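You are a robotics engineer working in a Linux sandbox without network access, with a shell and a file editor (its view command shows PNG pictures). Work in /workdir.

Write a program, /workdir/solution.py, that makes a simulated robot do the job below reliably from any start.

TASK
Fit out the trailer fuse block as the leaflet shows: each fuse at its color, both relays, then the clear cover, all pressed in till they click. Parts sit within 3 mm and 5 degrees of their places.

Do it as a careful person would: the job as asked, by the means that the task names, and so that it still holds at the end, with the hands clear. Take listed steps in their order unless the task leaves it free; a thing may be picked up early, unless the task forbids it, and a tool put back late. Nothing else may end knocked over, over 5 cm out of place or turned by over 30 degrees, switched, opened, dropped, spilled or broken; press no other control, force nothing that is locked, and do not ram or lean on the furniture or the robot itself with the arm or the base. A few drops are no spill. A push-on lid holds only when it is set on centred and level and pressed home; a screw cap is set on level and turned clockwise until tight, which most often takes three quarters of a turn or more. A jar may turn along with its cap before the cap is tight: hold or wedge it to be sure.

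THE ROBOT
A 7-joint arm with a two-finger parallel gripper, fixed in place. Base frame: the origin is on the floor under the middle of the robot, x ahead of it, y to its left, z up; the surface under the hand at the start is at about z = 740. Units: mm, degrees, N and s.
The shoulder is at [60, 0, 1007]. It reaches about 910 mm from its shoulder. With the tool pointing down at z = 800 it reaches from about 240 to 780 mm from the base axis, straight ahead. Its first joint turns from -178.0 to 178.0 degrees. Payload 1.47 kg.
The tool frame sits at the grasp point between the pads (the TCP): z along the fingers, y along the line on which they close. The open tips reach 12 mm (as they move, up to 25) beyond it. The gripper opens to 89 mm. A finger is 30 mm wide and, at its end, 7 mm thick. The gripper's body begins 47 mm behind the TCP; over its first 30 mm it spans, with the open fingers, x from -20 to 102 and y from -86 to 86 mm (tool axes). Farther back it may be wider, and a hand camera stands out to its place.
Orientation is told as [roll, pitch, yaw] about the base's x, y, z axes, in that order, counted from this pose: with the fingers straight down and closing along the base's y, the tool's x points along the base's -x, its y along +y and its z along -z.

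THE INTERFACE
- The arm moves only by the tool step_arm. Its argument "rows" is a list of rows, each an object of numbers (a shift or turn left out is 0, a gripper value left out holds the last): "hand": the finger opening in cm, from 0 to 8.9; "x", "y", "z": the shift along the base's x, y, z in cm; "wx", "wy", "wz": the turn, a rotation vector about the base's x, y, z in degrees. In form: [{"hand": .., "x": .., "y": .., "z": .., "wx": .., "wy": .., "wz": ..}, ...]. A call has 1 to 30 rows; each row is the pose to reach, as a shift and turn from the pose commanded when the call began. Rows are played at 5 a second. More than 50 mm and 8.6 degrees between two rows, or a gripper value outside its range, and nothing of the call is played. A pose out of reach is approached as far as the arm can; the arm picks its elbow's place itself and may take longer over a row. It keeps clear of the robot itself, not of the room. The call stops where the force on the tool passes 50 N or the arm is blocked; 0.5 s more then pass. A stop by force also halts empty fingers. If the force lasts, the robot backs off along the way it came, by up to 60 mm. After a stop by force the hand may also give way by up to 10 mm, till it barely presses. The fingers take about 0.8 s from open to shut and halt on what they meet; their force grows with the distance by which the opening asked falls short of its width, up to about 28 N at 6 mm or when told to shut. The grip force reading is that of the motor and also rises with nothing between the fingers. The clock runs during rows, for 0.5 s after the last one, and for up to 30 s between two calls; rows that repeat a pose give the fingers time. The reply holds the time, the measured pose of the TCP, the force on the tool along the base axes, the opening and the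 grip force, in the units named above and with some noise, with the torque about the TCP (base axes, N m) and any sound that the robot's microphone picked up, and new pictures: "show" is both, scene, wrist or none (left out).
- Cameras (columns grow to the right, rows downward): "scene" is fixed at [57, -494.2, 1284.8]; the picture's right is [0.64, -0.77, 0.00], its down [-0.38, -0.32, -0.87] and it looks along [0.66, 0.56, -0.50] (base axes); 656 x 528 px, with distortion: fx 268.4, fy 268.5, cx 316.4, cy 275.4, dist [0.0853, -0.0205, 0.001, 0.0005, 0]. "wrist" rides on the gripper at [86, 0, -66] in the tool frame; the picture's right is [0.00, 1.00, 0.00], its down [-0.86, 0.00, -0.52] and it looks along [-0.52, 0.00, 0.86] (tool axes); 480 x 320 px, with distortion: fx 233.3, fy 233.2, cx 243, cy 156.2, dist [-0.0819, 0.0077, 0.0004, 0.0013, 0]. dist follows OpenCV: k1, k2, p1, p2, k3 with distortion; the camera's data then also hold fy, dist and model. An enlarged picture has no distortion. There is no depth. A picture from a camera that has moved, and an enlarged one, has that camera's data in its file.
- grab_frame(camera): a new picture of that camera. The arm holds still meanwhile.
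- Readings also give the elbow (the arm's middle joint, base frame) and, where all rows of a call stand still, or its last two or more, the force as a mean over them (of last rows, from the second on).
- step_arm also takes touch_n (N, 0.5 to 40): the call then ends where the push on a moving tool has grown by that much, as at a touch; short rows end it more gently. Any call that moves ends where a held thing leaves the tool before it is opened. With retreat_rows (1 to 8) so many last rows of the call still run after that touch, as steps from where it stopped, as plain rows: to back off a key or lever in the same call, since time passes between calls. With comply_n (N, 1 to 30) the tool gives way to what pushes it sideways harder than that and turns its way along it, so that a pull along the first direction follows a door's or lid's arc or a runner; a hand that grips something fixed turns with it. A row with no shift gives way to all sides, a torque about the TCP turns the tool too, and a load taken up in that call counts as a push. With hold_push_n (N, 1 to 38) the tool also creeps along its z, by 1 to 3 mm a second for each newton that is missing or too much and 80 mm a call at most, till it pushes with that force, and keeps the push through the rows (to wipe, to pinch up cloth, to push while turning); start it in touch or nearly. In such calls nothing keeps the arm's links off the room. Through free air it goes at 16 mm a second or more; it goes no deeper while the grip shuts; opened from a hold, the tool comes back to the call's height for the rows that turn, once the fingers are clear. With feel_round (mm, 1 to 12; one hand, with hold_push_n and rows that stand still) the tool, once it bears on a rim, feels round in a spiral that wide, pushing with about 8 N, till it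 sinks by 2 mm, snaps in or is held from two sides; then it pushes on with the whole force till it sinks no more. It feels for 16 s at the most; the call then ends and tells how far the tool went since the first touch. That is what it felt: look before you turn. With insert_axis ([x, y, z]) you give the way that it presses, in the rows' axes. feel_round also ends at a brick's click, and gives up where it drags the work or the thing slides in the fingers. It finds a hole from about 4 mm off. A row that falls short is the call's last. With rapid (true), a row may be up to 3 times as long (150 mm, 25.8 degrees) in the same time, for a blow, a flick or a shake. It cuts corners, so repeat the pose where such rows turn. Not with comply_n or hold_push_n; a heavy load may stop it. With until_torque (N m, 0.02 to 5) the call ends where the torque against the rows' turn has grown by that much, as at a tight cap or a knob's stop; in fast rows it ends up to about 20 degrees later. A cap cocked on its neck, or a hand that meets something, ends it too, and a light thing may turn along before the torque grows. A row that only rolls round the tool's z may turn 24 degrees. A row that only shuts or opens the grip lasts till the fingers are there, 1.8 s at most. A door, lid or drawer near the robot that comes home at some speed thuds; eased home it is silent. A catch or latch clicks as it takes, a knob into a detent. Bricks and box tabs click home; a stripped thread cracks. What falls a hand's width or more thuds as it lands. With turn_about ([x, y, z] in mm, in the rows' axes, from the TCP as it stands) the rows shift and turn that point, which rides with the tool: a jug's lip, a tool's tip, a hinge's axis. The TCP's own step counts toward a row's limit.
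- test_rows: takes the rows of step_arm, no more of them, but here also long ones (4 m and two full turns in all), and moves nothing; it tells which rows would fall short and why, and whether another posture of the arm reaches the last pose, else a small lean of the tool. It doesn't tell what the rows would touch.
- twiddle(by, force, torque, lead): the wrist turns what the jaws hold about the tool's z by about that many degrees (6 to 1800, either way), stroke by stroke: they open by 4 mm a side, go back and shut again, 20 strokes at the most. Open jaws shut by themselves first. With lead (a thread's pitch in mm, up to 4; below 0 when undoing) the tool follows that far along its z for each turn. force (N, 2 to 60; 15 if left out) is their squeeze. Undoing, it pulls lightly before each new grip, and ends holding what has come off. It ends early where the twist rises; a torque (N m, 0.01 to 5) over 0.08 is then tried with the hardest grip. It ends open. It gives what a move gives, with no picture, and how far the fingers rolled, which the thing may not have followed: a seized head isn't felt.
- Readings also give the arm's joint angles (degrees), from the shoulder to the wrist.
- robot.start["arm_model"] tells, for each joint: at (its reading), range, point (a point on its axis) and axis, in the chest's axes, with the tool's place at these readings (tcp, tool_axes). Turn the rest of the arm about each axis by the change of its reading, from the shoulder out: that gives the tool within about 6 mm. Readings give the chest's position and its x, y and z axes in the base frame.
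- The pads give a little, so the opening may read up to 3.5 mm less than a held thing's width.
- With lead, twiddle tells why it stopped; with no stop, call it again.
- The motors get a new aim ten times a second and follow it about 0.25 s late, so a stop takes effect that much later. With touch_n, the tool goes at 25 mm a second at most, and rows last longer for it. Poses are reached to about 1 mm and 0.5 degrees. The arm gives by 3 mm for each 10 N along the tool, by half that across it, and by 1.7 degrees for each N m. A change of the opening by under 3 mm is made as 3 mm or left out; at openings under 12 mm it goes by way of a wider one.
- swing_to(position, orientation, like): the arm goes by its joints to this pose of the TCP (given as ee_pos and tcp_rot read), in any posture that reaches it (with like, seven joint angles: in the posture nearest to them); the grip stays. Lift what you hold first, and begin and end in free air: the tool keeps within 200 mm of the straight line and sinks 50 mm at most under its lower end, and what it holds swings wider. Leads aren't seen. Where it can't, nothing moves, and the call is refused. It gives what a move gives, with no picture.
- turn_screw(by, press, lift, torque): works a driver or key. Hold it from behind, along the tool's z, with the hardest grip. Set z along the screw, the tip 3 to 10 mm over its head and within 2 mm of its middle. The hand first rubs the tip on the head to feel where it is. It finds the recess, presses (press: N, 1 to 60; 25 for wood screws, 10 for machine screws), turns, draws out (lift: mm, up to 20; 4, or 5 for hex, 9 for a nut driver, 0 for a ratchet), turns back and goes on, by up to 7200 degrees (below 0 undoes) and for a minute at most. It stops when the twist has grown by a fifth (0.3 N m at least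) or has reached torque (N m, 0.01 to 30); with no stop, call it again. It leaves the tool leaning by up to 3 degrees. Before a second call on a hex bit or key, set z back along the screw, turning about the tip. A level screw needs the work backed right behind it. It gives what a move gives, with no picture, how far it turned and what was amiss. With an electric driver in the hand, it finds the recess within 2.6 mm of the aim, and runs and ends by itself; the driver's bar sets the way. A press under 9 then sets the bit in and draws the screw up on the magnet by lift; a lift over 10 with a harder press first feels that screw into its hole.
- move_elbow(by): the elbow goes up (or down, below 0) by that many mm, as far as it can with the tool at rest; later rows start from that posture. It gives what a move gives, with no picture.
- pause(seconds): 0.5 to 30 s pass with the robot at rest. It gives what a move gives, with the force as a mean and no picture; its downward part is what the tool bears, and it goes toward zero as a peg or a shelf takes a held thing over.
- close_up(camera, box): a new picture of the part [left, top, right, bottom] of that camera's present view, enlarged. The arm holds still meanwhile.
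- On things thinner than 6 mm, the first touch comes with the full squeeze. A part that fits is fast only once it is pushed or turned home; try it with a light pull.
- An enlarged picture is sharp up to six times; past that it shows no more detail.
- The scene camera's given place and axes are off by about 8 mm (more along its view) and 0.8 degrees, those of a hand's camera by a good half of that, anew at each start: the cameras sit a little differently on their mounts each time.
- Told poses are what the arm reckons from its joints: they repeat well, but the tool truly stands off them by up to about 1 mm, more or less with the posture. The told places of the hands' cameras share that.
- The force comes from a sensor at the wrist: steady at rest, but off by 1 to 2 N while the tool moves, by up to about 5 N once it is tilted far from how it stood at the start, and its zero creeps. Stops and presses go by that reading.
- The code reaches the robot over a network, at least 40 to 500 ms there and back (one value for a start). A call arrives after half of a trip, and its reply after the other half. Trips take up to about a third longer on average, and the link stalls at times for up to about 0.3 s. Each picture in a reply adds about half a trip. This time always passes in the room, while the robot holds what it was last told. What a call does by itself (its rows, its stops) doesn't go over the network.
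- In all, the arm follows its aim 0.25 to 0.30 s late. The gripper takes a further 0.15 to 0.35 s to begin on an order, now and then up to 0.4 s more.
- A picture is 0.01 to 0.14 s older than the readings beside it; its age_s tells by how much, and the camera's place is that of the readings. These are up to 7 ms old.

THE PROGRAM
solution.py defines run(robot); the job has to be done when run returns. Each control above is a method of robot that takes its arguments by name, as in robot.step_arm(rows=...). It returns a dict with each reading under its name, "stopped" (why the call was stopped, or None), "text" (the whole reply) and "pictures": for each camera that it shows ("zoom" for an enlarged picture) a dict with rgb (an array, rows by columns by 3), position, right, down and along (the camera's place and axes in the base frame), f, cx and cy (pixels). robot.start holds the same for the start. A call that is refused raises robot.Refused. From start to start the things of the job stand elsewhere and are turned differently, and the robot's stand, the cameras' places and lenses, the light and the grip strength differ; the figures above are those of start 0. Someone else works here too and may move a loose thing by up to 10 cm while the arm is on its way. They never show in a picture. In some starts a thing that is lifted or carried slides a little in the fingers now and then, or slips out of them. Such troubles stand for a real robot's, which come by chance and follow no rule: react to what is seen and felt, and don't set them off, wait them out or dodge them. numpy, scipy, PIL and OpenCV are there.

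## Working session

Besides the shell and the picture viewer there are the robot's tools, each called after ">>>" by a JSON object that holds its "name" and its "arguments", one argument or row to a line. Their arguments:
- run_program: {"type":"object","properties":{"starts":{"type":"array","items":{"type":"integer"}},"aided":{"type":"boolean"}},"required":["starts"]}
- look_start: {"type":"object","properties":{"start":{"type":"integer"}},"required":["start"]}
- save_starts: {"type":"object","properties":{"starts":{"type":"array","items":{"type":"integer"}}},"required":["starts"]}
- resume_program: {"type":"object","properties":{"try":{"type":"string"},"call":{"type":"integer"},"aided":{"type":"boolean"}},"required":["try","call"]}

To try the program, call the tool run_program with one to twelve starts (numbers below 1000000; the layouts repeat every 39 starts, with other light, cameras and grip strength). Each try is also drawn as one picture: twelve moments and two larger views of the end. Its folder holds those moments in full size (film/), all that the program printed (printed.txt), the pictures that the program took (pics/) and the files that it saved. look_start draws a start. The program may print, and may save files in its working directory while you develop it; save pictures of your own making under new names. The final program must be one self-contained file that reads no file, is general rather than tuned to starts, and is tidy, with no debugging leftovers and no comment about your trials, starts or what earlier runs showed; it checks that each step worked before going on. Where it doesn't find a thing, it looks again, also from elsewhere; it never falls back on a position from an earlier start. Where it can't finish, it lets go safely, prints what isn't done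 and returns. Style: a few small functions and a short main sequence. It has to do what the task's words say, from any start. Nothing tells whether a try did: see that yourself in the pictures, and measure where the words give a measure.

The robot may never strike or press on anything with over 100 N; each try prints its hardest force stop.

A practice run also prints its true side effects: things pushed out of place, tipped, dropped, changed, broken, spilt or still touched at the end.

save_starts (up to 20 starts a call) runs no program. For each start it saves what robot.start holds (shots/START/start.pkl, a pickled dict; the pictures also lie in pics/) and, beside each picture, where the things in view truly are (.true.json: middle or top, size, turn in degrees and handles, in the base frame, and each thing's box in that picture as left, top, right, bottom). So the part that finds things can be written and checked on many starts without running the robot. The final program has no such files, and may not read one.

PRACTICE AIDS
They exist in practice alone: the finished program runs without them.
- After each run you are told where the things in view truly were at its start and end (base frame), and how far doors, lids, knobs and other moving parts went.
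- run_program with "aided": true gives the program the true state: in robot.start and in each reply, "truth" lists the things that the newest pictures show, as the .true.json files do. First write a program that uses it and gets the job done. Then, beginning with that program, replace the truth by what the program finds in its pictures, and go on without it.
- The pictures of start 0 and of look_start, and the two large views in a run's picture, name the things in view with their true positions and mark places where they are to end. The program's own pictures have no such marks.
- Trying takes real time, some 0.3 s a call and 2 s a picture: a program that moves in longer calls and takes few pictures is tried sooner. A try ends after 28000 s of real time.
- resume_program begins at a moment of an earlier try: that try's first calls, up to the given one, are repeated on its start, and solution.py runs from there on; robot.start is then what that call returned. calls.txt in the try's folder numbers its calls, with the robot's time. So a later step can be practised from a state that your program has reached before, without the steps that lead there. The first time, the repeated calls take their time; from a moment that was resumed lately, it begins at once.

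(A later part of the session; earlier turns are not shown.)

```bash
cd /workdir && cat src/a_core.py
```

```text
"""Fits out the trailer fuse block: five fuses, two relays, then the clear cover.

Lengths are in mm, angles in degrees, and poses are 4 x 4 matrices in the base frame.
"""
from dataclasses import dataclass
from itertools import product

import cv2
import numpy as np
from scipy.optimize import least_squares
from scipy.spatial.transform import Rotation

TABLE = 740.0
X, Y, Z = np.eye(3)
FINGERS_DOWN = np.diag([-1.0, 1.0, -1.0])
RANDOM = np.random.default_rng(0)


class Setback(Exception):
    """A step did not work out; the caller looks again and tries anew."""


class NoWay(Setback):
    """The arm found no way to a posture; another posture may do."""


# ---------------------------------------------------------------- geometry

def shift(vector):
    """Pose (or poses) of a pure shift."""
    vector = np.asarray(vector, float)
    result = np.tile(np.eye(4), vector.shape[:-1] + (1, 1))
    result[..., :3, 3] = vector
    return result


def pose_of(axes, origin=(0, 0, 0)):
    """Pose (or poses) whose axes are the columns of `axes`."""
    result = shift(np.broadcast_to(origin, np.shape(axes)[:-1]))
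    result[..., :3, :3] = axes
    return result


def turn(vector):
    """Pose (or poses) of a pure turn by a rotation vector."""
    return pose_of(Rotation.from_rotvec(vector, degrees=True).as_matrix())


def flat_pose(x, y, z, yaw):
    return shift([x, y, z]) @ turn(yaw * Z)


def carry(pose, points):
    """Points given in the frame of `pose` (or of many poses), in the outer frame."""
    points = np.asarray(points, float)
    if points.ndim == 1:
        return pose[..., :3, :3] @ points + pose[..., :3, 3]
    return points @ np.swapaxes(pose[..., :3, :3], -1, -2) + pose[..., None, :3, 3]


def inverse(pose):
    return np.linalg.inv(pose)


def turn_between(start, end):
    """Rotation vector that takes the axes of `start` to those of `end`."""
    change = end[..., :3, :3] @ np.swapaxes(start[..., :3, :3], -1, -2)
    return Rotation.from_matrix(change).as_rotvec(degrees=True)


def norm(vectors):
    return np.linalg.norm(vectors, axis=-1)


def unit(vectors):
    return vectors / np.maximum(norm(vectors), 1e-9)[..., None]


def grid(*axes):
    return np.array(list(product(*axes)), float)


@dataclass
class Box:
    pose: np.ndarray
    size: tuple

    def corners(self):
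        return carry(self.pose, grid(*[(-0.5, 0.5)] * 3) * self.size)

    def distance(self, points):
        beyond = np.abs((points - self.pose[:3, 3]) @ self.pose[:3, :3]) - np.divide(self.size, 2)
        return norm(np.maximum(beyond, 0)) + np.minimum(beyond.max(-1), 0)


# ---------------------------------------------------------------- the robot's body

def tip_length(opening):
    """How far the finger tips reach beyond the TCP."""
    return np.interp(opening, [0, 9, 29, 42, 59, 75, 89], [24.3, 25.3, 25.2, 24.2, 21.5, 17.3, 12])


def finger_balls(opening):
    """Points (x, y, z, radius) on both fingers, in the tool frame."""
    half, tip = opening / 2, tip_length(opening)
    across = np.linspace(-15, 15, 7)
    one = np.vstack([grid(across, half + np.array([0, 7]), tip - np.array([0, 8, 16]), [0]),
                     grid(across[::3], half + np.array([0, 12]), tip - np.array([18, 30, 42]), [0])])
    return np.vstack([one, one * [1, -1, 1, 1]])


def hand_balls(opening):
    """Balls (x, y, z, radius) that cover the gripper behind its fingers, and the camera."""
    half, tip = opening / 2, tip_length(opening)
    one = np.array([[0, half + 8, tip - 50, 16], [0, half + 23, tip - 66, 19], [0, 42, -72, 22],
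                    [0, 22, -112, 39]])
    middle = [[0, 0, -66, 22], [0, 0, -150, 42], [0, 0, -190, 45], [-42, 0, -115, 20],
              [88, 0, -76, 22], [62, 0, -110, 22]]
    return np.vstack([one, one * [1, -1, 1, 1], middle])


class Kinematics:
    """The arm's chain, for many postures at once."""

    def __init__(self, start):
        model = start["arm_model"]
        chest = shift(start["chest position"])
        self.zero = np.array(model["at"])
        self.low, self.high = np.array(model["range"]).T
        self.points = carry(chest, model["point"])
        self.axes = unit(np.array(model["axis"]))
        axes = Rotation.from_matrix(np.transpose(model["tool_axes"])).as_matrix()
        self.tool = chest @ pose_of(axes, model["tcp"])
        self.shoulder = self.points[0]

    def forward(self, joints):
        """Tool poses, and each joint's place and axis."""
        link, points, axes = np.tile(np.eye(4), (len(joints), 1, 1)), [], []
        for point, axis, angle in zip(self.points, self.axes, (joints - self.zero).T):
            points.append(carry(link, point))
            axes.append(link[:, :3, :3] @ axis)
            step = turn(angle[:, None] * axis)
            step[:, :3, 3] = point - step[:, :3, :3] @ point
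            link = link @ step
        return link @ self.tool, np.stack(points, 1), np.stack(axes, 1)

    def converge(self, goals, joints, steps=25):
        """Postures near `joints` that reach `goals`, and whether each does so within its limits."""
        for _ in range(steps):
            tool, points, axes = self.forward(joints)
            error = np.hstack([goals[:, :3, 3] - tool[:, :3, 3], 200 * np.radians(turn_between(tool, goals))])
            rates = np.concatenate([np.cross(axes, tool[:, None, :3, 3] - points), 200 * axes], 2)
            damped = np.swapaxes(rates, 1, 2) @ rates + 60 * np.eye(6)
            change = np.degrees(rates @ np.linalg.solve(damped, error[..., None]))[..., 0]
            change[:, :6] *= np.minimum(1, 25 / (np.abs(change[:, :6]).max(1, keepdims=True) + 1e-9))
            joints = (joints + change + 180) % 360 - 180
        inside = ((joints > self.low + 8) & (joints < self.high - 8)).all(1)
        return joints, inside & (norm(error) < 1) & (joints[:, 3] > 34)

    def postures(self, goals):
        """Several postures for each goal, with how awkward each is (infinite if it is no solution)."""
        wrists = (0, 70), (75, 50), (-75, 50), (0, -40)
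        seeds = np.array([[-0.5 * q3, 25, q3, 110, *wrist, 0] for q3 in (0, 35, -35) for wrist in wrists])
        reach = carry(goals, -240 * Z) - self.shoulder
        joints = np.tile(seeds, (len(goals), 1))
        joints[:, 0] += np.repeat(np.degrees(np.arctan2(reach[:, 1], reach[:, 0])), len(seeds))
        goals = np.repeat(goals, len(seeds), 0)
        tool = self.forward(joints)[0]
        across = np.einsum("ni,nij->nj", goals[:, :3, 0], tool[:, :3, :2])
        joints[:, 6] = np.degrees(np.arctan2(across[:, 1], across[:, 0]))
        joints, solved = self.converge(goals, joints)
        beyond = np.abs(joints - [0, 20, 0, 100, 0, 40, 0]) - [90, 55, 0, 50, 60, 75, 140]
        cost = np.maximum(beyond, 0) @ [1, 1, 0.5, 2, 0.5, 2, 1.5]
        return joints.reshape(-1, len(seeds), 7), np.where(solved, cost, np.inf).reshape(-1, len(seeds))


class Room:
    """What the robot has to keep clear of: the table top, named boxes, and a map of low clutter."""

    MAP, MAP_SIZE = shift([500, 0, TABLE + 20]), (1400, 2200)
    WOOD, PARTS = 21, 48

    def __init__(self):
        self.boxes = {"robot": Box(shift([-100, 0, 900]), (500, 260, 500)),
                      "mast": Box(shift([-350, 0, 1200]), (440, 300, 1200))}
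        self.heights = np.full(self.MAP_SIZE, self.WOOD, np.uint8)
        self.gaps = {self.WOOD: np.zeros(self.MAP_SIZE)}

    def cells(self, points):
        cells = points[..., :2] - self.MAP[:2, 3] + np.divide(self.MAP_SIZE, 2)
        return np.clip(cells, 0, np.subtract(self.MAP_SIZE, 1)).astype(np.int32)

    def note(self, heights, boxes=()):
        """Takes a newer map of the clutter's heights, with 255 where it shows nothing; `boxes` stand for themselves."""
        self.heights = np.where(heights == 255, self.heights, heights)
        for box in boxes:
            cv2.fillConvexPoly(self.heights, cv2.convexHull(self.cells(box.corners())[:, ::-1].copy()), 0)
        self.gaps = {level: cv2.distanceTransform((self.heights < level).astype(np.uint8), cv2.DIST_L2, 5)
                     for level in (self.WOOD, self.PARTS)}

    def clearance(self, centres, radii, ignore=()):
        """Smallest gap between a set of balls (or each of many sets) and the room."""
        above = centres[..., 2] - TABLE
        gap = np.full_like(above, 500) if "table" in ignore else above
        rows, columns = np.moveaxis(self.cells(centres), -1, 0)
        for level, gaps in self.gaps.items():
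            gap = np.minimum(gap, np.hypot(gaps[rows, columns], np.maximum(above - level, 0)))
        for name, box in self.boxes.items():
            if name not in ignore:
                gap = np.minimum(gap, box.distance(centres))
        return (gap - radii).min(-1)


class Arm:
    """Moves the robot and keeps its latest readings."""

    def __init__(self, robot, room):
        self.robot, self.room, self.chain = robot, room, Kinematics(robot.start)
        self.reply = robot.start
        self.aim = self.pose
        self.load = np.zeros((0, 4))
        self.refused = []

    @property
    def pose(self):
        axes = Rotation.from_euler("xyz", self.reply["tcp_rot"], degrees=True).as_matrix()
        return pose_of(axes @ FINGERS_DOWN, self.reply["ee_pos"])

    @property
    def joints(self):
        return np.array(self.reply["joint angles"], float)

    @property
    def opening(self):
        return self.reply["grip_width"]

    def link_clearance(self, points):
        """Gap between the room and the forearm and wrist, given the joints' places."""
        forearm = points[:, 3, None] + np.linspace(0, 1, 5)[:, None] * (points[:, 5] - points[:, 3])[:, None]
        return self.room.clearance(np.concatenate([forearm, points[:, 6:]], 1), 55, ignore=("robot",))

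    def clearance(self, joints):
        """Gap between the room and the arm, with its hand and load, for each posture."""
        tool, points, _ = self.chain.forward(joints)
        tips = grid([0], np.array([-1, 1]) * (self.opening / 2 + 3), [tip_length(self.opening) - 10], [18])
        balls = np.vstack([tips, hand_balls(self.opening), self.load])
        gap = np.minimum(self.room.clearance(carry(tool, balls[:, :3]), balls[:, 3]), self.link_clearance(points))
        for posture in self.refused:
            gap[np.abs(joints - posture).max(1) < 8] = -np.inf
        return gap

    def approaches(self, goals, rise):
        """For each goal: a posture at `rise` from it that leads straight to it, and how awkward that is."""
        joints, costs = self.chain.postures(goals)
        ends = joints.reshape(-1, 7)
        starts, solved = self.chain.converge(np.repeat(shift(rise) @ goals, joints.shape[1], 0), ends, steps=8)
        solved &= (np.abs(starts - ends).max(1) < 30) & (self.link_clearance(self.chain.forward(ends)[1]) > 8)
        solved &= self.clearance(starts) > -np.inf
        costs = np.where(solved.reshape(costs.shape), costs + 0.05 * norm(joints - self.joints), np.inf)
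        return starts.reshape(joints.shape)[np.arange(len(goals)), costs.argmin(1)], costs.min(1)

    def route(self, goal):
        """Postures along a short, free way to the posture `goal`; None if none is found."""
        ends = np.array([self.joints, goal])
        along = np.linspace(0, 1, 25)[:, None]
        margin = np.minimum(30, self.clearance(ends) - 3)
        margin = np.minimum(30, np.minimum(margin[0] + 150 * along, margin[1] + 150 * (1 - along)))[:, 0]
        straight = ends[0] + along * (ends[1] - ends[0])
        bows = np.hstack([np.sin(np.pi * along), 0.4 * np.sin(2 * np.pi * along)])
        for spread, count in ((0, 1), (7, 150), (15, 200), (30, 400)):
            ways = straight + bows @ RANDOM.normal(0, spread, (count, 2, 7))
            tool = self.chain.forward(ways.reshape(-1, 7))[0][:, :3, 3].reshape(count, -1, 3)
            free = (self.clearance(ways.reshape(-1, 7)).reshape(count, -1) >= margin).all(1)
            free &= ((ways > self.chain.low - 2) & (ways < self.chain.high + 2)).all((1, 2))
            if free.any():
                length = norm(np.diff(tool, axis=1)).sum(1) + norm(np.diff(ways, axis=1)).sum(1)
                way = ways[np.argmin(np.where(free, length, np.inf))]
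                legs = int(max(np.abs(ends[1] - ends[0]) / [30, 30, 40, 30, 50, 50, 120])) + (4 if spread else 1)
                return way[np.linspace(0, 24, legs + 1).round().astype(int)[1:]]
        return None

    def travel(self, goal, joints):
        """Goes through free air to the pose `goal`, in the posture `joints`."""
        way = self.route(joints)
        if way is None:
            raise NoWay("no free way found")
        for pose, posture in zip([*self.chain.forward(way)[0][:-1], goal], way):
            angles = Rotation.from_matrix(pose[:3, :3] @ FINGERS_DOWN).as_euler("xyz", degrees=True)
            try:
                self.reply = self.robot.swing_to(position=pose[:3, 3].tolist(), orientation=angles.tolist(),
                                                 like=posture.tolist())
            except self.robot.Refused as refusal:
                self.refused.append(posture)
                raise NoWay(f"swing refused: {refusal}") from refusal
            self.aim = self.pose if self.reply["stopped"] else pose
            if self.reply["stopped"]:
                raise Setback(self.reply["stopped"])

    def move(self, goal, step=40.0, rests=1, **options):
        """Goes straight to the pose `goal`; tells whether the move was stopped."""
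        offset, spin = goal[:3, 3] - self.aim[:3, 3], turn_between(self.aim, goal)
        count = int(np.clip(np.ceil(max(norm(offset) / step, norm(spin) / 7)), 1, 30 - rests))
        rows = [dict(zip(("x", "y", "z", "wx", "wy", "wz"), np.r_[share * offset / 10, share * spin].tolist()))
                for share in np.minimum(np.arange(1, count + rests + 1) / count, 1)]
        self.reply = self.robot.step_arm(rows=rows, **options)
        if "row's line" in self.reply["text"]:
            share = np.clip((self.pose - self.aim)[:3, 3] @ offset / (offset @ offset + 1e-9), 0, 1)
            self.aim = pose_of((turn(share * spin) @ self.aim)[:3, :3], self.aim[:3, 3] + share * offset)
        elif self.reply["stopped"] or "out of reach" in self.reply["text"]:
            self.aim = self.pose
        else:
            self.aim = goal
        return bool(self.reply["stopped"])

    def move_by(self, vector, **options):
        return self.move(shift(vector) @ self.aim, **options)

    def grip(self, opening):
        self.reply = self.robot.step_arm(rows=[{"hand": float(opening) / 10}] * 4)


# ---------------------------------------------------------------- the hand camera

class View:
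    """An undistorted picture and the place it was taken from."""

    def __init__(self, picture, camera):
        self.rgb, self.camera = picture["rgb"], camera
        self.told = Camera.told_pose(picture)
        self.focal, self.centre = picture["f"], np.array([picture["cx"], picture["cy"]])

    @property
    def pose(self):
        return self.told @ self.camera.correction

    def project(self, points):
        pose = self.pose
        local = (points - pose[:3, 3]) @ pose[:3, :3]
        return self.centre + self.focal * local[..., :2] / np.maximum(local[..., 2:], 1)

    def laid_flat(self, image, frame, size, scale=1.0, border=255, blend=cv2.INTER_NEAREST):
        """An image of this view laid onto the x-y plane of `frame`: rows run along x, columns along y."""
        lens = np.array([[self.focal, 0, self.centre[0]], [0, self.focal, self.centre[1]], [0, 0, 1]])
        local = inverse(self.pose) @ frame @ shift([(scale - size[0]) / 2, (scale - size[1]) / 2, 0])
        mapping = lens @ (local[:3, [1, 0, 3]] * [scale, scale, 1])
        cells = round(size[1] / scale), round(size[0] / scale)
        return cv2.warpPerspective(image, mapping, cells, flags=blend | cv2.WARP_INVERSE_MAP, borderValue=border)

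    def on_level(self, pixels, height):
        """Where the rays through `pixels` meet the level at `height`."""
        pose, pixels = self.pose, np.asarray(pixels, float)
        rays = np.concatenate([(pixels - self.centre) / self.focal, np.ones_like(pixels[..., :1])], -1) @ pose[:3, :3].T
        return pose[:3, 3] + rays * (height - pose[2, 3]) / rays[..., 2:]


class Camera:
    """Aims the hand camera and takes its pictures."""

    def __init__(self, arm):
        self.arm, self.lens = arm, arm.robot.start["pictures"]["wrist"]
        self.mount = inverse(arm.pose) @ self.told_pose(self.lens)
        self.correction, self.table_tint = np.eye(4), np.zeros(2)

    @staticmethod
    def told_pose(picture):
        axes = np.transpose([picture["right"], picture["down"], picture["along"]])
        return pose_of(Rotation.from_matrix(axes).as_matrix(), picture["position"])

    def shoot(self, target, span):
        """A picture, from where the camera is, that shows `span` mm around `target`."""
        local = carry(inverse(self.arm.pose @ self.mount @ self.correction), target)
        size = np.array(self.lens["rgb"].shape[1::-1])
        half = size / 2 * np.clip(self.lens["f"] * span / local[2] / size[1], 0.1, 0.6)
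        middle = np.clip([self.lens["cx"], self.lens["cy"]] + self.lens["f"] * local[:2] / local[2], half, size - half)
        box = np.r_[middle - half, middle + half].round().astype(int).tolist()
        return View(self.arm.robot.close_up(camera="wrist", box=box)["pictures"]["zoom"], self)

    def aim_at(self, target, offset, top=None):
        """Brings the camera to about `offset` from `target`, which then shows above the fingers.

        `top` is the level direction that is to point to the top of the picture.
        """
        outward = unit((target - self.arm.chain.shoulder) * [1, 1, 0])
        goals, costs = [], []
        for back, up, spin in product((0, 40, 90, 150, 230), (0, 50), (0, 30, -30, 70, -70)):
            eye = target + offset - back * outward + up * Z
            sight = unit(target - eye)
            right = unit(np.cross(sight, carry(turn(spin * Z), outward if top is None else top)))
            camera = pose_of(np.transpose([right, np.cross(sight, right), sight]), eye) @ turn(-15 * X)
            goals.append(camera @ inverse(self.mount))
            costs.append(back + up + abs(spin) * (0.5 if top is None else 3))
        joints, awkward = self.arm.chain.postures(np.array(goals))
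        costs = awkward + np.array(costs)[:, None] + 0.1 * norm(joints - self.arm.joints)
        costs[self.arm.clearance(joints.reshape(-1, 7)).reshape(costs.shape) < 30] = np.inf
        for index in np.argsort(costs, None)[:5]:
            goal, posture = np.unravel_index(index, costs.shape)
            try:
                if np.isfinite(costs[goal, posture]):
                    self.arm.travel(goals[goal], joints[goal, posture])
                    return self.arm.move(self.arm.aim)
            except NoWay:
                continue
        raise Setback("no place to look from")

    def look(self, target, offset, span, top=None):
        self.aim_at(target, offset, top)
        return self.shoot(target, span)
```

```bash
cd /workdir && cat src/f_job.py
```

```text
# ---------------------------------------------------------------- the job

@dataclass
class Part:
    name: str
    tint: str
    shape: Shape
    seat: np.ndarray

    def offset_from_seat(self, pose):
        """How far a pose is off the seat: sideways, upward, and turned."""
        relative = inverse(self.seat) @ pose
        turned = min(norm(turn_between(relative, turn(yaw * Z))) for yaw in (0, 180))
        return norm(relative[:2, 3]), relative[2, 3], turned

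    def stands_in_seat(self, pose):
        sideways, upward, turned = self.offset_from_seat(pose)
        return sideways < 4 and -4 < upward < 14 and turned < 10

    def goals(self):
        """Where the part is let go of, just short of its click."""
        return [shift(5.5 * Z) @ self.seat @ turn(yaw * Z) for yaw in (0, 180)]


class Bench:
    """Knows where the block and the loose things are."""

    def __init__(self, arm):
        self.arm, self.room, self.camera = arm, arm.room, Camera(arm)
        self.block, self.guesses, self.fitted = None, {}, []

    def find_block(self):
        """Looks around from high up till a view centred on the block confirms it."""
        self.room.boxes["leaflet"] = Box(shift([700, 0, TABLE]), (1000, 2000, 540))
        shoulder = self.arm.chain.shoulder * [1, 1, 0]
        side = np.sign(self.arm.pose[1, 3])
        for heading in side * np.array([0, 30, -30, 60, -60]):
            frame = shift(shoulder) @ turn(heading * Z) @ shift([500, 0, TABLE])
            for _ in range(2):
                target = frame[:3, 3]
                eye = shoulder + 450 * unit(unit((target - shoulder) * [1, 1, 0]) + 0.5 * X) + 1260 * Z
                view = self.camera.look(target, eye - target, 1000)
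                score, frame = match_block(view, frame, 900, range(-60, 61, 5), 5)
                score, frame = match_block(view, frame, 400, range(-4, 5), 2.5)
                if score > 0.7 and norm(frame[:3, 3] - target) < 120:
                    return frame
                if score < 0.55:
                    break
        raise Setback("the fuse block is not in sight")

    def fence(self, block):
        """Takes the block as the middle of the workplace and keeps the arm inside it."""
        self.block = block
        self.room.boxes.update(block_boxes(block))
        for name, middle in (("back", [1430, 0, 0]), ("left", [0, 1600, 0]), ("right", [0, -1750, 0])):
            self.room.boxes[name] = Box(block @ shift(middle), (2000, 2000, 4000))

    def overview(self, back=0):
        """Pictures that cover the workplace."""
        axes = self.block[:3, :3]
        return [self.camera.look(carry(self.block, [x, y, 0]), axes @ [-x / 2 - back, -0.15 * y, 430], 1000, axes @ X)
                for x, y in ((-120, 380), (150, 380), (150, 0), (170, -360), (-120, -360), (-120, 0))]

    def read_label(self):
        """Views the label from several sides; returns its colours in the order of the sockets."""
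        axes, label = self.block[:3, :3], carry(self.block, LABEL.mean(0))
        views = []
        for aside, offset, spin in ((100, [0, 0, 220], 0), (-100, [0, 0, 220], 0), (0, [-20, -80, 180], -70),
                                    (0, [-70, 0, 320], 0), (0, [-20, 80, 180], 70)):
            self.camera.aim_at(label + axes @ Y * aside, axes @ offset, carry(turn(spin * Z), axes @ X))
            views.append(self.camera.shoot(label, 150))
        block, colours = calibrate(self.camera, views, self.block)
        self.fence(block)
        return colours

    def get_bearings(self):
        """Finds the block, the leaflet and the loose things; returns the parts in the order of fitting."""
        self.fence(self.find_block())
        self.room.boxes["leaflet"] = Box(self.block @ shift([310, 0, 0]), (400, 900, 540))
        views = self.overview()
        self.camera.table_tint += np.median([tints_of(view)[::4, ::4] for view in views], (0, 1, 2))
        colours = self.read_label()
        leaflet, quality = fit_leaflet(views, self.block)
        if quality > 0.4:
            self.room.boxes["leaflet"] = leaflet
        self.take_stock(views)
        seat = lambda row, height: self.block @ shift([0, row, height])
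        return ([Part(f"{colour} fuse", colour, FUSE, seat(row, 51.5)) for colour, row in zip(colours, FUSE_ROWS)]
                + [Part(f"relay {n + 1}", "relay", RELAY, seat(row, 54.2)) for n, row in enumerate(RELAY_ROWS)]
                + [Part("cover", "cover", COVER, seat(0, 50.5))])

    def sightings(self, view, tint):
        """Places where a view shows something that may be a loose part of this tint."""
        label = Box(self.block @ shift(LABEL[0] * [1, 0, 1]), (26, 240, 1))
        hidden = [label, *(self.room.boxes[name] for name in ("leaflet", *self.fitted))]
        if tint == "cover":
            return blobs(view, tint, TABLE + 35, 15, (3000, 40000), hidden[1:2])
        return blobs(view, tint, TABLE + 15, *((12, (400, 2600)) if tint == "relay" else (5, (120, 1600))), hidden)

    def map_clutter(self, view, cleared=()):
        names = ("leaflet", "cover", "board", "wires", "base", "bar", *self.fitted)
        boxes = [self.room.boxes[name] for name in names if name in self.room.boxes]
        boxes = [Box(box.pose, np.add(box.size, 4)) for box in boxes]
        self.room.note(clutter(view, boxes, cleared), [Box(box.pose, np.add(box.size, 6)) for box in boxes])

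    def take_stock(self, views):
        """Notes where parts may lie, the likeliest places first, and what else is on the table."""
        for tint in (*FUSE_COLOURS, "relay", "cover"):
            places = [place for view in views for place in self.sightings(view, tint)]
            local = [carry(inverse(self.block), place) for place in places]
            doubt = [(abs(x) < 60 and abs(y) < 120) + 2 * (abs(x - 30) > 320 or abs(y) > 580) for x, y, _ in local]
            self.guesses[tint] = []
            for index in np.argsort(doubt, kind="stable"):
                if all(norm(places[index] - known) > 35 for known in self.guesses[tint]):
                    self.guesses[tint].append(places[index])
        if self.guesses["cover"]:
            starts = [flat_pose(*place[:2], TABLE + 25.5, yaw) for place in self.guesses["cover"] for yaw in range(0, 180, 20)]
            pose = fit(COVER, "cover", views, starts, ON_TABLE, (20, 10, 5, 2.5))[0]
            self.room.boxes["cover"] = COVER.hull(pose, 2)
            self.guesses["cover"].insert(0, pose[:3, 3])
        for view in views:
            self.map_clutter(view)

    def inspect(self, part, guess):
        """Looks at a place from three sides; returns the pose of the part there, or None."""
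        nearest = lambda view, place: min(self.sightings(view, part.tint), key=lambda seen: norm(seen - place), default=None)
        span, height = (290, 370) if part.shape is COVER else (90, 330)
        for _ in range(3):
            wide = self.camera.look(guess, height * Z, 1000)
            guess, aimed = nearest(wide, guess), guess
            if guess is None:
                return None
            if norm((guess - aimed)[:2]) < 35:
                break
        outward = unit((guess - self.arm.chain.shoulder) * [1, 1, 0])
        views = [self.camera.shoot(guess, span)]
        views += [self.camera.look(guess, side * np.cross(Z, outward) - 50 * outward + (height - 80) * Z, span)
                  for side in (125, -125)]
        seen = [(view, place) for view in views if (place := nearest(view, guess)) is not None]
        middle = meeting_point(*zip(*seen)) if len(seen) > 1 else guess
        if part.shape is COVER:
            pose, quality = fit_cover(views, middle - 25 * Z)
            self.room.boxes.pop("cover", None)
        else:
            pose, quality = fit_part(part.shape, part.tint, views, middle - (0.35 * part.shape.size[1]) * Z)
        if quality < 0.33:
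            return None
        self.map_clutter(wide, [part.shape.hull(pose, 2)])
        return pose

    def locate(self, part):
        """The part's pose; where it is not at any noted place, the whole workplace is searched anew."""
        for back in (None, 0, 120):
            if back is not None:
                self.take_stock(self.overview(back))
            guesses = self.guesses[part.tint]
            while guesses:
                pose = self.inspect(part, guesses.pop(0))
                if pose is not None:
                    guesses.insert(0, pose[:3, 3])
                    return pose
        return None

    def free_spots(self, shape):
        """Poses flat on the open table before the block, the roomiest first, with the blades pointing sideways."""
        poses = np.array([self.block @ flat_pose(x, y, shape.size[1] / 2, yaw) @ LYING
                          for x, y, yaw in grid(range(-210, -100, 20), range(-330, 331, 30), (0, 180))])
        behind = carry(poses, [[0, 0, 0], [0, 0, 45], [0, 0, 90]])
        gaps = self.room.clearance(behind, np.array([0, -5, -10]), ("table",))
        radius = norm(poses[:, :2, 3] - self.arm.chain.shoulder[:2])
        return poses[np.argsort(0.1 * np.abs(radius - 400) - gaps.clip(0, 60) + RANDOM.uniform(0, 4, len(poses)))]


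def touch_down(arm, goal, beyond, force):
    """Lowers the tool to `goal` and `beyond` mm past it, till it touches; returns its height over `goal`."""
    if not arm.move(shift(10 * Z) @ goal, step=5, touch_n=force + 3):
        arm.move(shift(-beyond * Z) @ goal, step=1.5, touch_n=force)
    return (arm.pose - goal)[2, 3]


def check_place(bench, part, pose):
    """Looks at the part from where the hand hovers; returns its exact pose, unless it has been moved."""
    view = bench.camera.shoot(pose[:3, 3], 1.2 * part.shape.size.max() + 30)
    seen, quality = fit(part.shape, part.tint, [view], [pose] * 3, ON_TABLE, (2, 1, 0.4))
    if quality < 0.3 or norm((seen - pose)[:3, 3]) > 4 or norm(turn_between(seen, pose)) > 5:
        raise Setback(f"the {part.name} is no longer where it was")
    return seen


def seen_in_hand(bench, part, expected):
    """The held part's pose in the tool's frame, as the camera sees it, and the quality of the fit."""
    tool = bench.arm.pose
    view = bench.camera.shoot((tool @ expected)[:3, 3], 70)
    pose, quality = fit(part.shape, part.tint, [view], [tool @ expected] * 6, (1, 0.3, 1, 0, 1, 0), (2.5, 1.2, 0.6, 0.3), tool[:3, :3])
    return inverse(tool) @ pose, quality


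def check_grip(arm, width):
    if not width - 4 < arm.opening < width + 2.5:
        raise Setback(f"the fingers stand {arm.opening:.0f} mm apart instead of {width:.0f}")


def pick_up(bench, part, pose, plan):
    """Grips the part; returns its pose in the tool's frame."""
    arm = bench.arm
    arm.travel(shift(HOVER) @ pose @ plan.grasp, plan.pick_posture)
    arm.grip(plan.opening)
    pose = check_place(bench, part, pose)
    goal = pose @ plan.grasp
    arm.move(shift(HOVER) @ goal)
    tip_height = carry(goal, finger_balls(plan.opening)[:, :3])[:, 2].min() - TABLE
    to_table = tip_height < 2.5
    height = touch_down(arm, goal, tip_height + 3 if to_table else 0, 3)
    if height > 2.5:
        raise Setback(f"the fingers met something beside the {part.name}")
    if to_table:
        pose = shift((height + tip_height) * Z) @ pose
        arm.move_by(tip_height * Z)
    arm.grip(0)
    check_grip(arm, plan.width)
    held = inverse(arm.pose) @ pose
    held[1, 3] = 0
    arm.load = np.c_[carry(held, np.linspace(-0.4, 0.4, 5)[:, None] * part.shape.size * Y), [part.shape.size[0] * 0.75] * 5]
    return held


def carry_over(bench, part, plan, held):
    """Carries the part to above its goal; returns its pose in the tool's frame, allowing for a slide."""
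    arm = bench.arm
    before = seen_in_hand(bench, part, held)[0] if part.shape is not COVER else None
    if arm.move_by(HOVER, step=5, touch_n=30):
        raise Setback(f"lifting the {part.name} was stopped: {arm.reply['stopped']}")
    arm.travel(shift(HOVER) @ plan.goal @ inverse(held), plan.place_posture)
    check_grip(arm, plan.width)
    if before is not None:
        after, quality = seen_in_hand(bench, part, before)
        slide = after @ inverse(before)
        if quality > 0.3 and (norm((after - before)[:3, 3]) > 1.2 or norm(turn_between(before, after)) > 2.5):
            return slide @ held
    return held


def release(arm, opening):
    arm.grip(opening)
    arm.load = np.zeros((0, 4))
    arm.move_by(HOVER, step=15)


def insert(bench, part, plan, held):
    """Lowers the held part into its socket, trying a little to each side where it does not go in."""
    arm = bench.arm
    for x, y in ((0, 0), (0, 1.5), (0, -1.5), (1.5, 0), (-1.5, 0), (0, 3), (0, -3)):
        goal = plan.goal @ shift([x, y, 0]) @ inverse(held)
        arm.move(shift((arm.aim - goal)[2, 3] * Z) @ goal)
        height = touch_down(arm, goal, 0, 7)
        check_grip(arm, plan.width)
        if height < 5.5:
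            arm.move_by(0.5 * Z)
            return release(arm, plan.opening)
        arm.move_by(7 * Z)
    raise Setback(f"the {part.name} does not go in")


def press_home(bench, part):
    """Presses the part in with the shut fingers till it clicks, and feels how deep it sits."""
    arm = bench.arm
    top = part.seat @ shift((part.shape.size[2] / 2 + tip_length(0)) * Z)
    tools = np.array([top @ turn(yaw * Z) @ pose_of(FINGERS_DOWN) for yaw in (0, 180)])
    postures, costs = arm.approaches(tools, HOVER)
    costs += 10 * (15 - hand_gaps(bench.room, tools, 0)[1]).clip(0)
    goal = tools[costs.argmin()]
    arm.grip(0)
    arm.travel(shift(HOVER) @ goal, postures[costs.argmin()])
    height = touch_down(arm, shift(4 * Z) @ goal, 7, 3) + 4
    clicked = False
    for force in (30, 40):
        if not clicked and -2.5 < height < 13:
            arm.move_by(-30 * Z, step=1.5, touch_n=force)
            clicked, height = "heard" in arm.reply["text"], (arm.pose - goal)[2, 3]
    arm.move(shift(HOVER) @ goal)
    if not clicked and abs(height) > 1.5:
        raise Setback(f"the {part.name} did not click")


def slide_out(bench, part, pose):
    """Slides a part that the fingers cannot get round into the open."""
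    arm, plan = bench.arm, plan_slide(bench.arm, part.shape, pose)
    if plan is None:
        raise Setback(f"the {part.name} is out of reach")
    tool, posture, slide = plan
    arm.grip(0)
    arm.travel(shift(HOVER) @ tool, posture)
    if abs(touch_down(arm, tool, 6, 3)) < 5:
        arm.move_by(slide, step=5, hold_push_n=5, insert_axis=[0, 0, -1])
        bench.guesses[part.tint][0] = pose[:3, 3] + slide
    arm.move_by(HOVER)


def lay_out(bench, part, pose):
    """Lays a part where it can be taken the right way for its socket; tells whether there was a way to."""
    arm, shape = bench.arm, part.shape
    for spot in bench.free_spots(shape)[:4]:
        goals = [resting(shape, spot @ turn(roll * Z)) for roll in (0, 90, 180, 270)]
        plan = plan_transfer(arm, shape, pose, goals[::2] if abs(pose[2, 0]) < 0.6 else goals, TABLE + 2)
        if plan and plan_transfer(arm, shape, plan.goal, part.goals(), TABLE + BAR_TOP + 1.5):
            held = carry_over(bench, part, plan, pick_up(bench, part, pose, plan))
            touch_down(arm, plan.goal @ inverse(held), 4, 3)
            bench.guesses[part.tint][0] = plan.goal[:3, 3]
            release(arm, plan.opening + 4)
            return True
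    return False


def let_go(bench):
    """After a setback: sets down what the fingers hold, and lifts the hand clear."""
    arm = bench.arm
    if len(arm.load) and arm.opening > 5:
        arm.move_by(-150 * Z, step=5, touch_n=4)
    if len(arm.load) or arm.opening > 5:
        arm.grip(min(arm.opening + 8, 89))
    arm.load = np.zeros((0, 4))
    arm.move_by(max(0, TABLE + 130 - arm.pose[2, 3]) * Z, step=15)


def install(bench, part):
    """Brings one part into its socket and presses it home; tells whether that succeeded."""
    for _ in range(10):
        try:
            pose = bench.locate(part)
            if pose is None:
                return False
            if not part.stands_in_seat(pose):
                plan = plan_transfer(bench.arm, part.shape, pose, part.goals(), TABLE + BAR_TOP + 1.5)
                if plan is None:
                    if part.shape is COVER or not lay_out(bench, part, pose):
                        slide_out(bench, part, pose)
                    continue
                insert(bench, part, plan, carry_over(bench, part, plan, pick_up(bench, part, pose, plan)))
                bench.guesses[part.tint][0] = part.seat[:3, 3]
            press_home(bench, part)
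        except Setback as setback:
            print(f"{part.name}: {setback}")
            let_go(bench)
        else:
            bench.guesses[part.tint].pop(0)
            bench.room.boxes[part.name] = Box(part.seat, part.shape.size)
            bench.fitted.append(part.name)
            return True
    return False


def run(robot):
    bench = Bench(Arm(robot, Room()))
    parts = bench.get_bearings()
    missing = [part.name for part in parts if not install(bench, part)]
    let_go(bench)
    print("Not done: " + ", ".join(missing) if missing else "The fuse block is fitted out.")
```

```bash
cd /workdir && cat src/b_block.py src/c_vision.py src/d_find.py
```

```text
# ---------------------------------------------------------------- finding the block
# The block's frame lies on the table under the middle of its row of sockets:
# x points away from the label, y along the row toward the first fuse.

FUSE_ROWS = 94.1 - 24.5 * np.arange(5)
RELAY_ROWS = (-42.9, -87.0)
LABEL = np.array([[-42.1, row, 25.0] for row in FUSE_ROWS])
BAR_TOP = 47.0


def block_boxes(block):
    spans = {"board": ((-62, 76), 138, 11), "wires": ((25, 68), 127, 24), "base": ((-53, 32), 118, 25),
             "bar": ((-26, 26), 112, BAR_TOP)}
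    return {name: Box(block @ shift([(near + far) / 2, 0, top / 2]), (far - near, 2 * half, top))
            for name, ((near, far), half, top) in spans.items()}


def block_pattern(scale):
    """A plain drawing of the block from above."""
    image = np.full((170, 300, 3), (180, 170, 155), np.uint8)
    patches = [((-62, 74), (-137, 137), (170, 130, 90)), ((-53, 32), (-117, 117), (55, 55, 60)),
               ((55, 66), (-125, 85), (50, 50, 50)), ((-52, -32), (-117, 117), (220, 220, 220))]
    patches += [((-50, -34), (row - 10, row + 10), (140, 120, 90)) for row in FUSE_ROWS]
    patches += [((-14, 14), (row - 4, row + 4), (95, 80, 50)) for row in FUSE_ROWS]
    patches += [((-14, 14), (row - 12, row + 12), (110, 90, 55)) for row in RELAY_ROWS]
    for (x0, x1), (y0, y1), colour in patches:
        image[round(85 + x0):round(85 + x1), round(150 + y0):round(150 + y1)] = colour
    return cv2.resize(image, None, fx=1 / scale, fy=1 / scale, interpolation=cv2.INTER_AREA)


def match_block(view, around, size, yaws, scale):
    """The pose near `around` at which the picture is most like the block, and how much so."""
    pattern, found = block_pattern(scale), []
    border = np.median(view.rgb, (0, 1)).tolist()
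    for yaw in yaws:
        frame = around @ turn(yaw * Z)
        image = view.laid_flat(view.rgb, frame @ shift(28 * Z), (size, size), scale, border, cv2.INTER_LINEAR)
        likeness = cv2.matchTemplate(image, pattern, cv2.TM_CCOEFF_NORMED)
        place = np.unravel_index(likeness.argmax(), likeness.shape)
        offset = (place + np.divide(pattern.shape[:2], 2)) * scale - size / 2
        found.append((likeness.max(), frame @ shift([*offset, 0])))
    return max(found, key=lambda match: match[0])


# ---------------------------------------------------------------- colours
# A tint is (red against blue, green against both) on a log scale, counted from the table's.

TINTS = {"table": [(0, 0)], "wood": [(0.42, 0.04), (0.72, 0.13)], "paper": [(-0.11, -0.025)],
         "relay": [(-0.21, -0.04)], "cover": [(-0.15, 0.017)], "purple": [(-0.3, -0.35)],
         "green": [(-0.3, 0.4)], "blue": [(-0.75, -0.1)], "red": [(0.6, -0.38), (1.1, -0.6)],
         "yellow": [(0.62, 0.22), (1.1, 0.42)], "orange": [(0.68, -0.07), (1.1, 0.03), (1.6, 0.17)]}
FUSE_COLOURS = ("green", "blue", "yellow", "red", "orange")


def blurred(image, sigma):
    return cv2.GaussianBlur(image, (0, 0), sigma)


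def log_colours(view):
    return np.log(view.rgb.astype(np.float32) + 8)


def tints_of(view):
    """Each pixel's tint. Where red is overexposed, it is taken to be at least as on the table."""
    red, green, blue = np.moveaxis(blurred(log_colours(view), 1.2), -1, 0)
    warmth, greenness = view.camera.table_tint
    red = np.where(red > np.log(250), np.maximum(red, green + warmth / 2 - greenness), red)
    return np.stack([red - blue - warmth, green - (red + blue) / 2 - greenness], -1)


def likeness(view, name):
    """How much each pixel has the tint `name` rather than another one, from 0 to 1."""
    warmth, greenness = np.moveaxis(tints_of(view), -1, 0)
    rivals = ("table", "wood") if name == "paper" else set(TINTS) - {name, "paper"}
    own, other = (np.min([np.hypot(warmth - a, 3.5 * (greenness - b)) for key in keys for a, b in TINTS[key]], 0)
                  for keys in ([name], rivals))
    like = np.clip(0.5 + (other - own) / 0.12, 0, 1)
    if name in ("relay", "paper"):
        grey = blurred(view.rgb.mean(-1), 1.2)
        like *= np.clip((grey / np.median(grey) - 0.52) / 0.15, 0, 1)
    return like.astype(np.float32)


def silhouette(view, boxes):
    """The pixels that these boxes take up."""
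    mask = np.zeros(view.rgb.shape[:2], np.uint8)
    for box in boxes:
        corners = np.clip(view.project(box.corners()), -20000, 20000).round().astype(np.int32)
        cv2.fillConvexPoly(mask, cv2.convexHull(corners), 1)
    return mask > 0


def tidied(view, mask, thinnest):
    """The mask without its holes and specks, and without what is thinner than `thinnest` mm."""
    mask = mask.astype(np.uint8)
    for operation, width in ((cv2.MORPH_CLOSE, thinnest / 2), (cv2.MORPH_OPEN, thinnest)):
        side = int(width * view.focal / (view.pose[2, 3] - TABLE)) | 1
        mask = cv2.morphologyEx(mask, operation, cv2.getStructuringElement(cv2.MORPH_ELLIPSE, (side, side)))
    return mask


def blobs(view, name, height, thinnest, areas, hidden=()):
    """Middles of the patches of a tint whose area lies within `areas`, laid onto the level at `height`."""
    mask = tidied(view, (likeness(view, name) > 0.5) & ~silhouette(view, hidden), thinnest)
    middles = []
    for contour in cv2.findContours(mask, cv2.RETR_EXTERNAL, cv2.CHAIN_APPROX_SIMPLE)[0]:
        outline = view.on_level(cv2.convexHull(contour)[:, 0], height)
        moments = cv2.moments(outline[:, :2].astype(np.float32))
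        if areas[0] < moments["m00"] < areas[1]:
            middles.append(np.array([moments["m10"] / moments["m00"], moments["m01"] / moments["m00"], height]))
    return middles


def clutter(view, hidden, cleared):
    """A map of the heights of what is not bare table; `hidden` boxes block the sight, `cleared` ones count as gone."""
    ignored = silhouette(view, [*hidden, *cleared])
    things = (likeness(view, "table") < 0.25) & ~ignored
    heights = Room.WOOD * tidied(view, things, 3)
    heights[tidied(view, things & (likeness(view, "wood") < 0.3), 6) > 0] = Room.PARTS
    heights[silhouette(view, hidden)] = 255
    heights[silhouette(view, cleared)] = 0
    return view.laid_flat(heights, Room.MAP, Room.MAP_SIZE)


def calibrate(camera, views, block):
    """Refines the block's pose and the camera's mounting by the label's coloured squares.

    Returns the pose and the colours in the order of the sockets.
    """
    sightings = []
    for view, colour in product(views, FUSE_COLOURS):
        for middle in blobs(view, colour, TABLE + LABEL[0, 2], 0.8, (270, 430)):
            place = carry(inverse(block), middle)
            if abs(place[0] - LABEL[0, 0]) < 14 and LABEL[-1, 1] - 20 < place[1] < LABEL[0, 1] + 20:
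                sightings.append((view, colour, view.project(middle), place[1]))
    rows = {colour: [row for _, seen, _, row in sightings if seen == colour] for colour in FUSE_COLOURS}
    if min(map(len, rows.values())) < 2:
        raise Setback("the label is not in clear view")
    colours = sorted(rows, key=lambda colour: -np.median(rows[colour]))

    def misfit(values):
        camera.correction = shift(values[:3]) @ turn(values[3:6])
        squares = carry(block @ flat_pose(*values[6:8], 0, values[8]), LABEL)
        errors = [(view.on_level(pixel, squares[0, 2]) - squares[colours.index(colour)])[:2]
                  for view, colour, pixel, _ in sightings]
        return np.r_[np.ravel(errors), values[:3] / 12, values[3:6] / 1.2]

    values = least_squares(misfit, np.zeros(9), loss="soft_l1", f_scale=0.4).x
    if np.median(np.abs(misfit(values))) > 0.7:
        raise Setback("the label does not fit the block")
    return block @ flat_pose(*values[6:8], 0, values[8]), colours


# ---------------------------------------------------------------- fitting shapes to pictures

class Shape:
    """A box, with blades below it, as points along its edges. Its frame is at the box's middle."""

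    def __init__(self, size, blades=(), blade_width=0.0, blade_length=0.0, clear=False):
        self.size, self.blade_length, self.clear = np.array(size, float), blade_length, clear
        half, edges = self.size / 2, []
        for axis, first, second in product(range(3), (-1, 1), (-1, 1)):
            along, one, other = np.roll(np.eye(3), -axis, 0) * [[1], [first], [second]]
            count = int(np.ceil(9 * half[axis] / half.max()))
            for share in (np.arange(count) + 0.5) / count * 1.8 - 0.9:
                edges.append([(share * along + one + other) * half, along, one, other])
        for (x, y), side in product(blades, (-0.5, 0.5)):
            for share in (0.2, 0.45, 0.7):
                edges.append([[x + side * blade_width, y, -half[2] - share * blade_length], Z, 0 * Z, 0 * Z])
            edges.append([[x + side * 2, y, -half[2] - blade_length], X, 0 * Z, 0 * Z])
        self.points, self.along, *self.faces = np.array(edges, float).transpose(1, 0, 2)
        self.is_blade = norm(self.faces[0]) == 0
        tips = [[x + side * blade_width, y, -half[2] - blade_length] for x, y in blades for side in (-0.5, 0.5)]
        self.corners = np.vstack([Box(np.eye(4), size).corners(), *tips])

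    def hull(self, pose, margin=0.0):
        """A box round the whole thing."""
        return Box(pose @ shift(-self.blade_length / 2 * Z), self.size + self.blade_length * Z + 2 * margin)

    def seen_from(self, eyes):
        """How well each edge point shows from each eye, and whether it lies on the outline."""
        sight = unit(eyes[:, None] - self.points)
        one, other = ((sight * face).sum(-1) for face in self.faces)
        outline = one * other < 0
        weight = np.where(outline, 1, np.clip(np.minimum(one, other) / 0.3, 0.5 * self.clear, 0.6))
        rays, starts = sight[:, self.is_blade] + 1e-9, self.points[self.is_blade]
        near, far = (-self.size / 2 - starts) / rays, (self.size / 2 - starts) / rays
        weight[:, self.is_blade] = np.maximum(np.minimum(near, far).max(-1), 0) > np.maximum(near, far).min(-1)
        return weight * np.sqrt(1 - np.minimum((sight * self.along).sum(-1) ** 2, 1)), outline


FUSE = Shape((29.2, 8.9, 21.6), grid((-8, 8), [0]), 8.0, 12.7)
RELAY = Shape((30.0, 24.0, 27.0), grid((-8.5, 8.5), (-6.8, 6.8)), 6.3, 11.0)
COVER = Shape((59.0, 227.0, 51.0), clear=True)
SHEET = Shape((1.0, 420.0, 297.0))
ON_TABLE, UPRIGHT, FREELY = (1, 1, 0, 0, 0, 1), (1, 1, 1, 0, 0, 1), (1,) * 6


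def edge_field(view, like, sigma):
    """Per pixel: the edge's strength as a doubled-angle vector, and the slope of the likeness."""
    image = blurred(np.dstack([log_colours(view), like]), sigma)
    down, right = (2.5 * sigma * slope for slope in np.gradient(image, axis=(0, 1)))
    doubled = np.stack([(right ** 2 - down ** 2)[..., :3].sum(-1), 2 * (right * down)[..., :3].sum(-1)], -1)
    step = np.sqrt(norm(doubled))[..., None] + 1e-6
    return np.dstack([doubled / (step * (step + 0.2)), right[..., 3], down[..., 3]]).astype(np.float32)


def agreement(shape, poses, view, field):
    """For each pose: the support that the picture gives its edges, and how much of them is in view."""
    relative = inverse(view.pose) @ poses
    weight, outline = shape.seen_from(-np.einsum("nij,ni->nj", relative[:, :3, :3], relative[:, :3, 3]))
    points, along = carry(relative, shape.points), shape.along @ np.swapaxes(relative[:, :3, :3], 1, 2)
    spots = points[..., :2] / np.maximum(points[..., 2:], 1)
    normal = unit(along[..., :2] - spots * along[..., 2:])[..., ::-1] * (1, -1)
    inward = np.sign((normal * (relative[:, None, :2, 3] / relative[:, None, 2:3, 3] - spots)).sum(-1))
    pixels = (view.centre + view.focal * spots).astype(np.float32)
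    weight *= (np.abs(pixels / view.rgb.shape[1::-1] - 0.5) < 0.495).all(-1)
    values = cv2.remap(field, pixels, None, cv2.INTER_LINEAR)
    nx, ny = np.moveaxis(normal, -1, 0)
    edge = np.maximum(values[..., 0] * (nx * nx - ny * ny) + values[..., 1] * 2 * nx * ny, 0)
    colour = outline * inward * (values[..., 2] * nx + values[..., 3] * ny)
    return (weight * (edge + 0.5 * colour)).sum(1), weight.sum(1)


def fit(shape, tint, views, poses, freedom, scales, axes=np.eye(3)):
    """Moves each of `poses` till the shape's edges lie on the pictures' edges, from coarse to fine.

    `freedom` tells which shifts and turns along `axes` are allowed. Returns the best pose and its quality.
    """
    poses, likes = np.reshape(poses, (-1, 4, 4)), [likeness(view, tint) for view in views]
    steps = np.array(freedom) * np.repeat([1, 130 / shape.size.max()], 3)

    def moved(start, change):
        result = turn(change[:, 3:] @ axes.T) @ start
        result[:, :3, 3] = start[:, :3, 3] + change[:, :3] @ axes.T
        return result

    def scores(candidates):
        support, shown = np.sum([agreement(shape, candidates, *pair) for pair in zip(views, fields)], 0)
        return support - 0.3 * shown, support / (shown + 5)

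    for scale in scales:
        sigmas = [max(1, scale * view.focal / norm((view.pose - poses[0])[:3, 3])) for view in views]
        fields = [edge_field(*parts) for parts in zip(views, likes, sigmas)]
        for spread in scale * np.geomspace(1.3, 0.4, 8):
            change = RANDOM.normal(0, spread, (len(poses), 32, 6)) * steps
            score = scores(moved(np.repeat(poses, 32, 0), change.reshape(-1, 6)))[0].reshape(-1, 32)
            best = np.argsort(-score, 1)[:, :5, None]
            poses = moved(poses, np.take_along_axis(change, best, 1).mean(1))
        poses = poses[np.argsort(-scores(poses)[0])[:max(3, len(poses) // 3)]]
    return poses[0], scores(poses[:1])[1][0]


# ---------------------------------------------------------------- finding the loose things

LYING, ON_EDGE, ON_HEAD = turn(90 * X), turn(90 * Y), turn(180 * X)
STANCES = (LYING, 360), (ON_EDGE, 360), (np.eye(4), 180), (ON_HEAD, 180)


def resting(shape, pose):
    """The pose moved up or down till the shape touches the table."""
    return shift((TABLE - carry(pose, shape.corners)[:, 2].min()) * Z) @ pose


def meeting_point(views, points):
    """The place nearest to the rays from each view through its point."""
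    eyes = np.array([view.pose[:3, 3] for view in views])
    rays = unit(np.array(points) - eyes)
    across = np.eye(3) - rays[:, :, None] * rays[:, None, :]
    return np.linalg.solve(across.sum(0), np.einsum("nij,nj->i", across, eyes))


def fit_level(shape, tint, views, pose):
    """Fits once more; what is nearly level, or nearly on the table, is taken to be exactly so."""
    axis = pose[:3, np.abs(pose[2, :3]).argmax()]
    freedom = FREELY
    if abs(axis[2]) > np.cos(np.radians(8 if shape is COVER else 5)):
        levelled = turn(np.degrees(np.cross(axis * np.sign(axis[2]), Z))) @ pose
        pose, freedom = pose_of(levelled[:3, :3], pose[:3, 3]), UPRIGHT
        if abs((resting(shape, pose) - pose)[2, 3]) < 3:
            pose, freedom = resting(shape, pose), ON_TABLE
    return fit(shape, tint, views, pose, freedom, (0.8, 0.4))


def fit_part(shape, tint, views, middle):
    """The pose of a fuse or relay near `middle`, however it lies or stands, and the quality of the fit."""
    starts = [flat_pose(*middle, yaw) @ stance for stance, arc in STANCES for yaw in range(0, arc, 30)]
    pose = fit(shape, tint, views, starts, FREELY, (3, 1.6, 0.8))[0]
    starts = [pose @ turn(yaw * Z) @ stance for stance, arc in STANCES for yaw in range(0, arc, 90)]
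    return fit_level(shape, tint, views, fit(shape, tint, views, starts, FREELY, (1, 0.7, 0.4))[0])


def fit_cover(views, middle):
    starts = [flat_pose(*middle, yaw) for yaw in range(0, 180, 15)]
    pose = fit(COVER, "cover", views, starts, UPRIGHT, (9, 5, 2.5))[0]
    return fit_level(COVER, "cover", views, fit(COVER, "cover", views, pose, FREELY, (2.5, 1.5, 0.8))[0])


def fit_leaflet(views, block):
    """A box that holds the leaflet, which stands behind the block and leans back, and the quality of the fit."""
    starts = [block @ flat_pose(x, y, 132, yaw) @ turn(27 * Y)
              for x, y, yaw in grid((190, 245, 300), range(-240, 241, 80), (-16, 0, 16))]
    sheet, quality = fit(SHEET, "paper", views, starts, ON_TABLE, (20, 10, 5, 2.5))
    return Box(sheet @ shift(72 * X), (150, 426, 303)), quality
```

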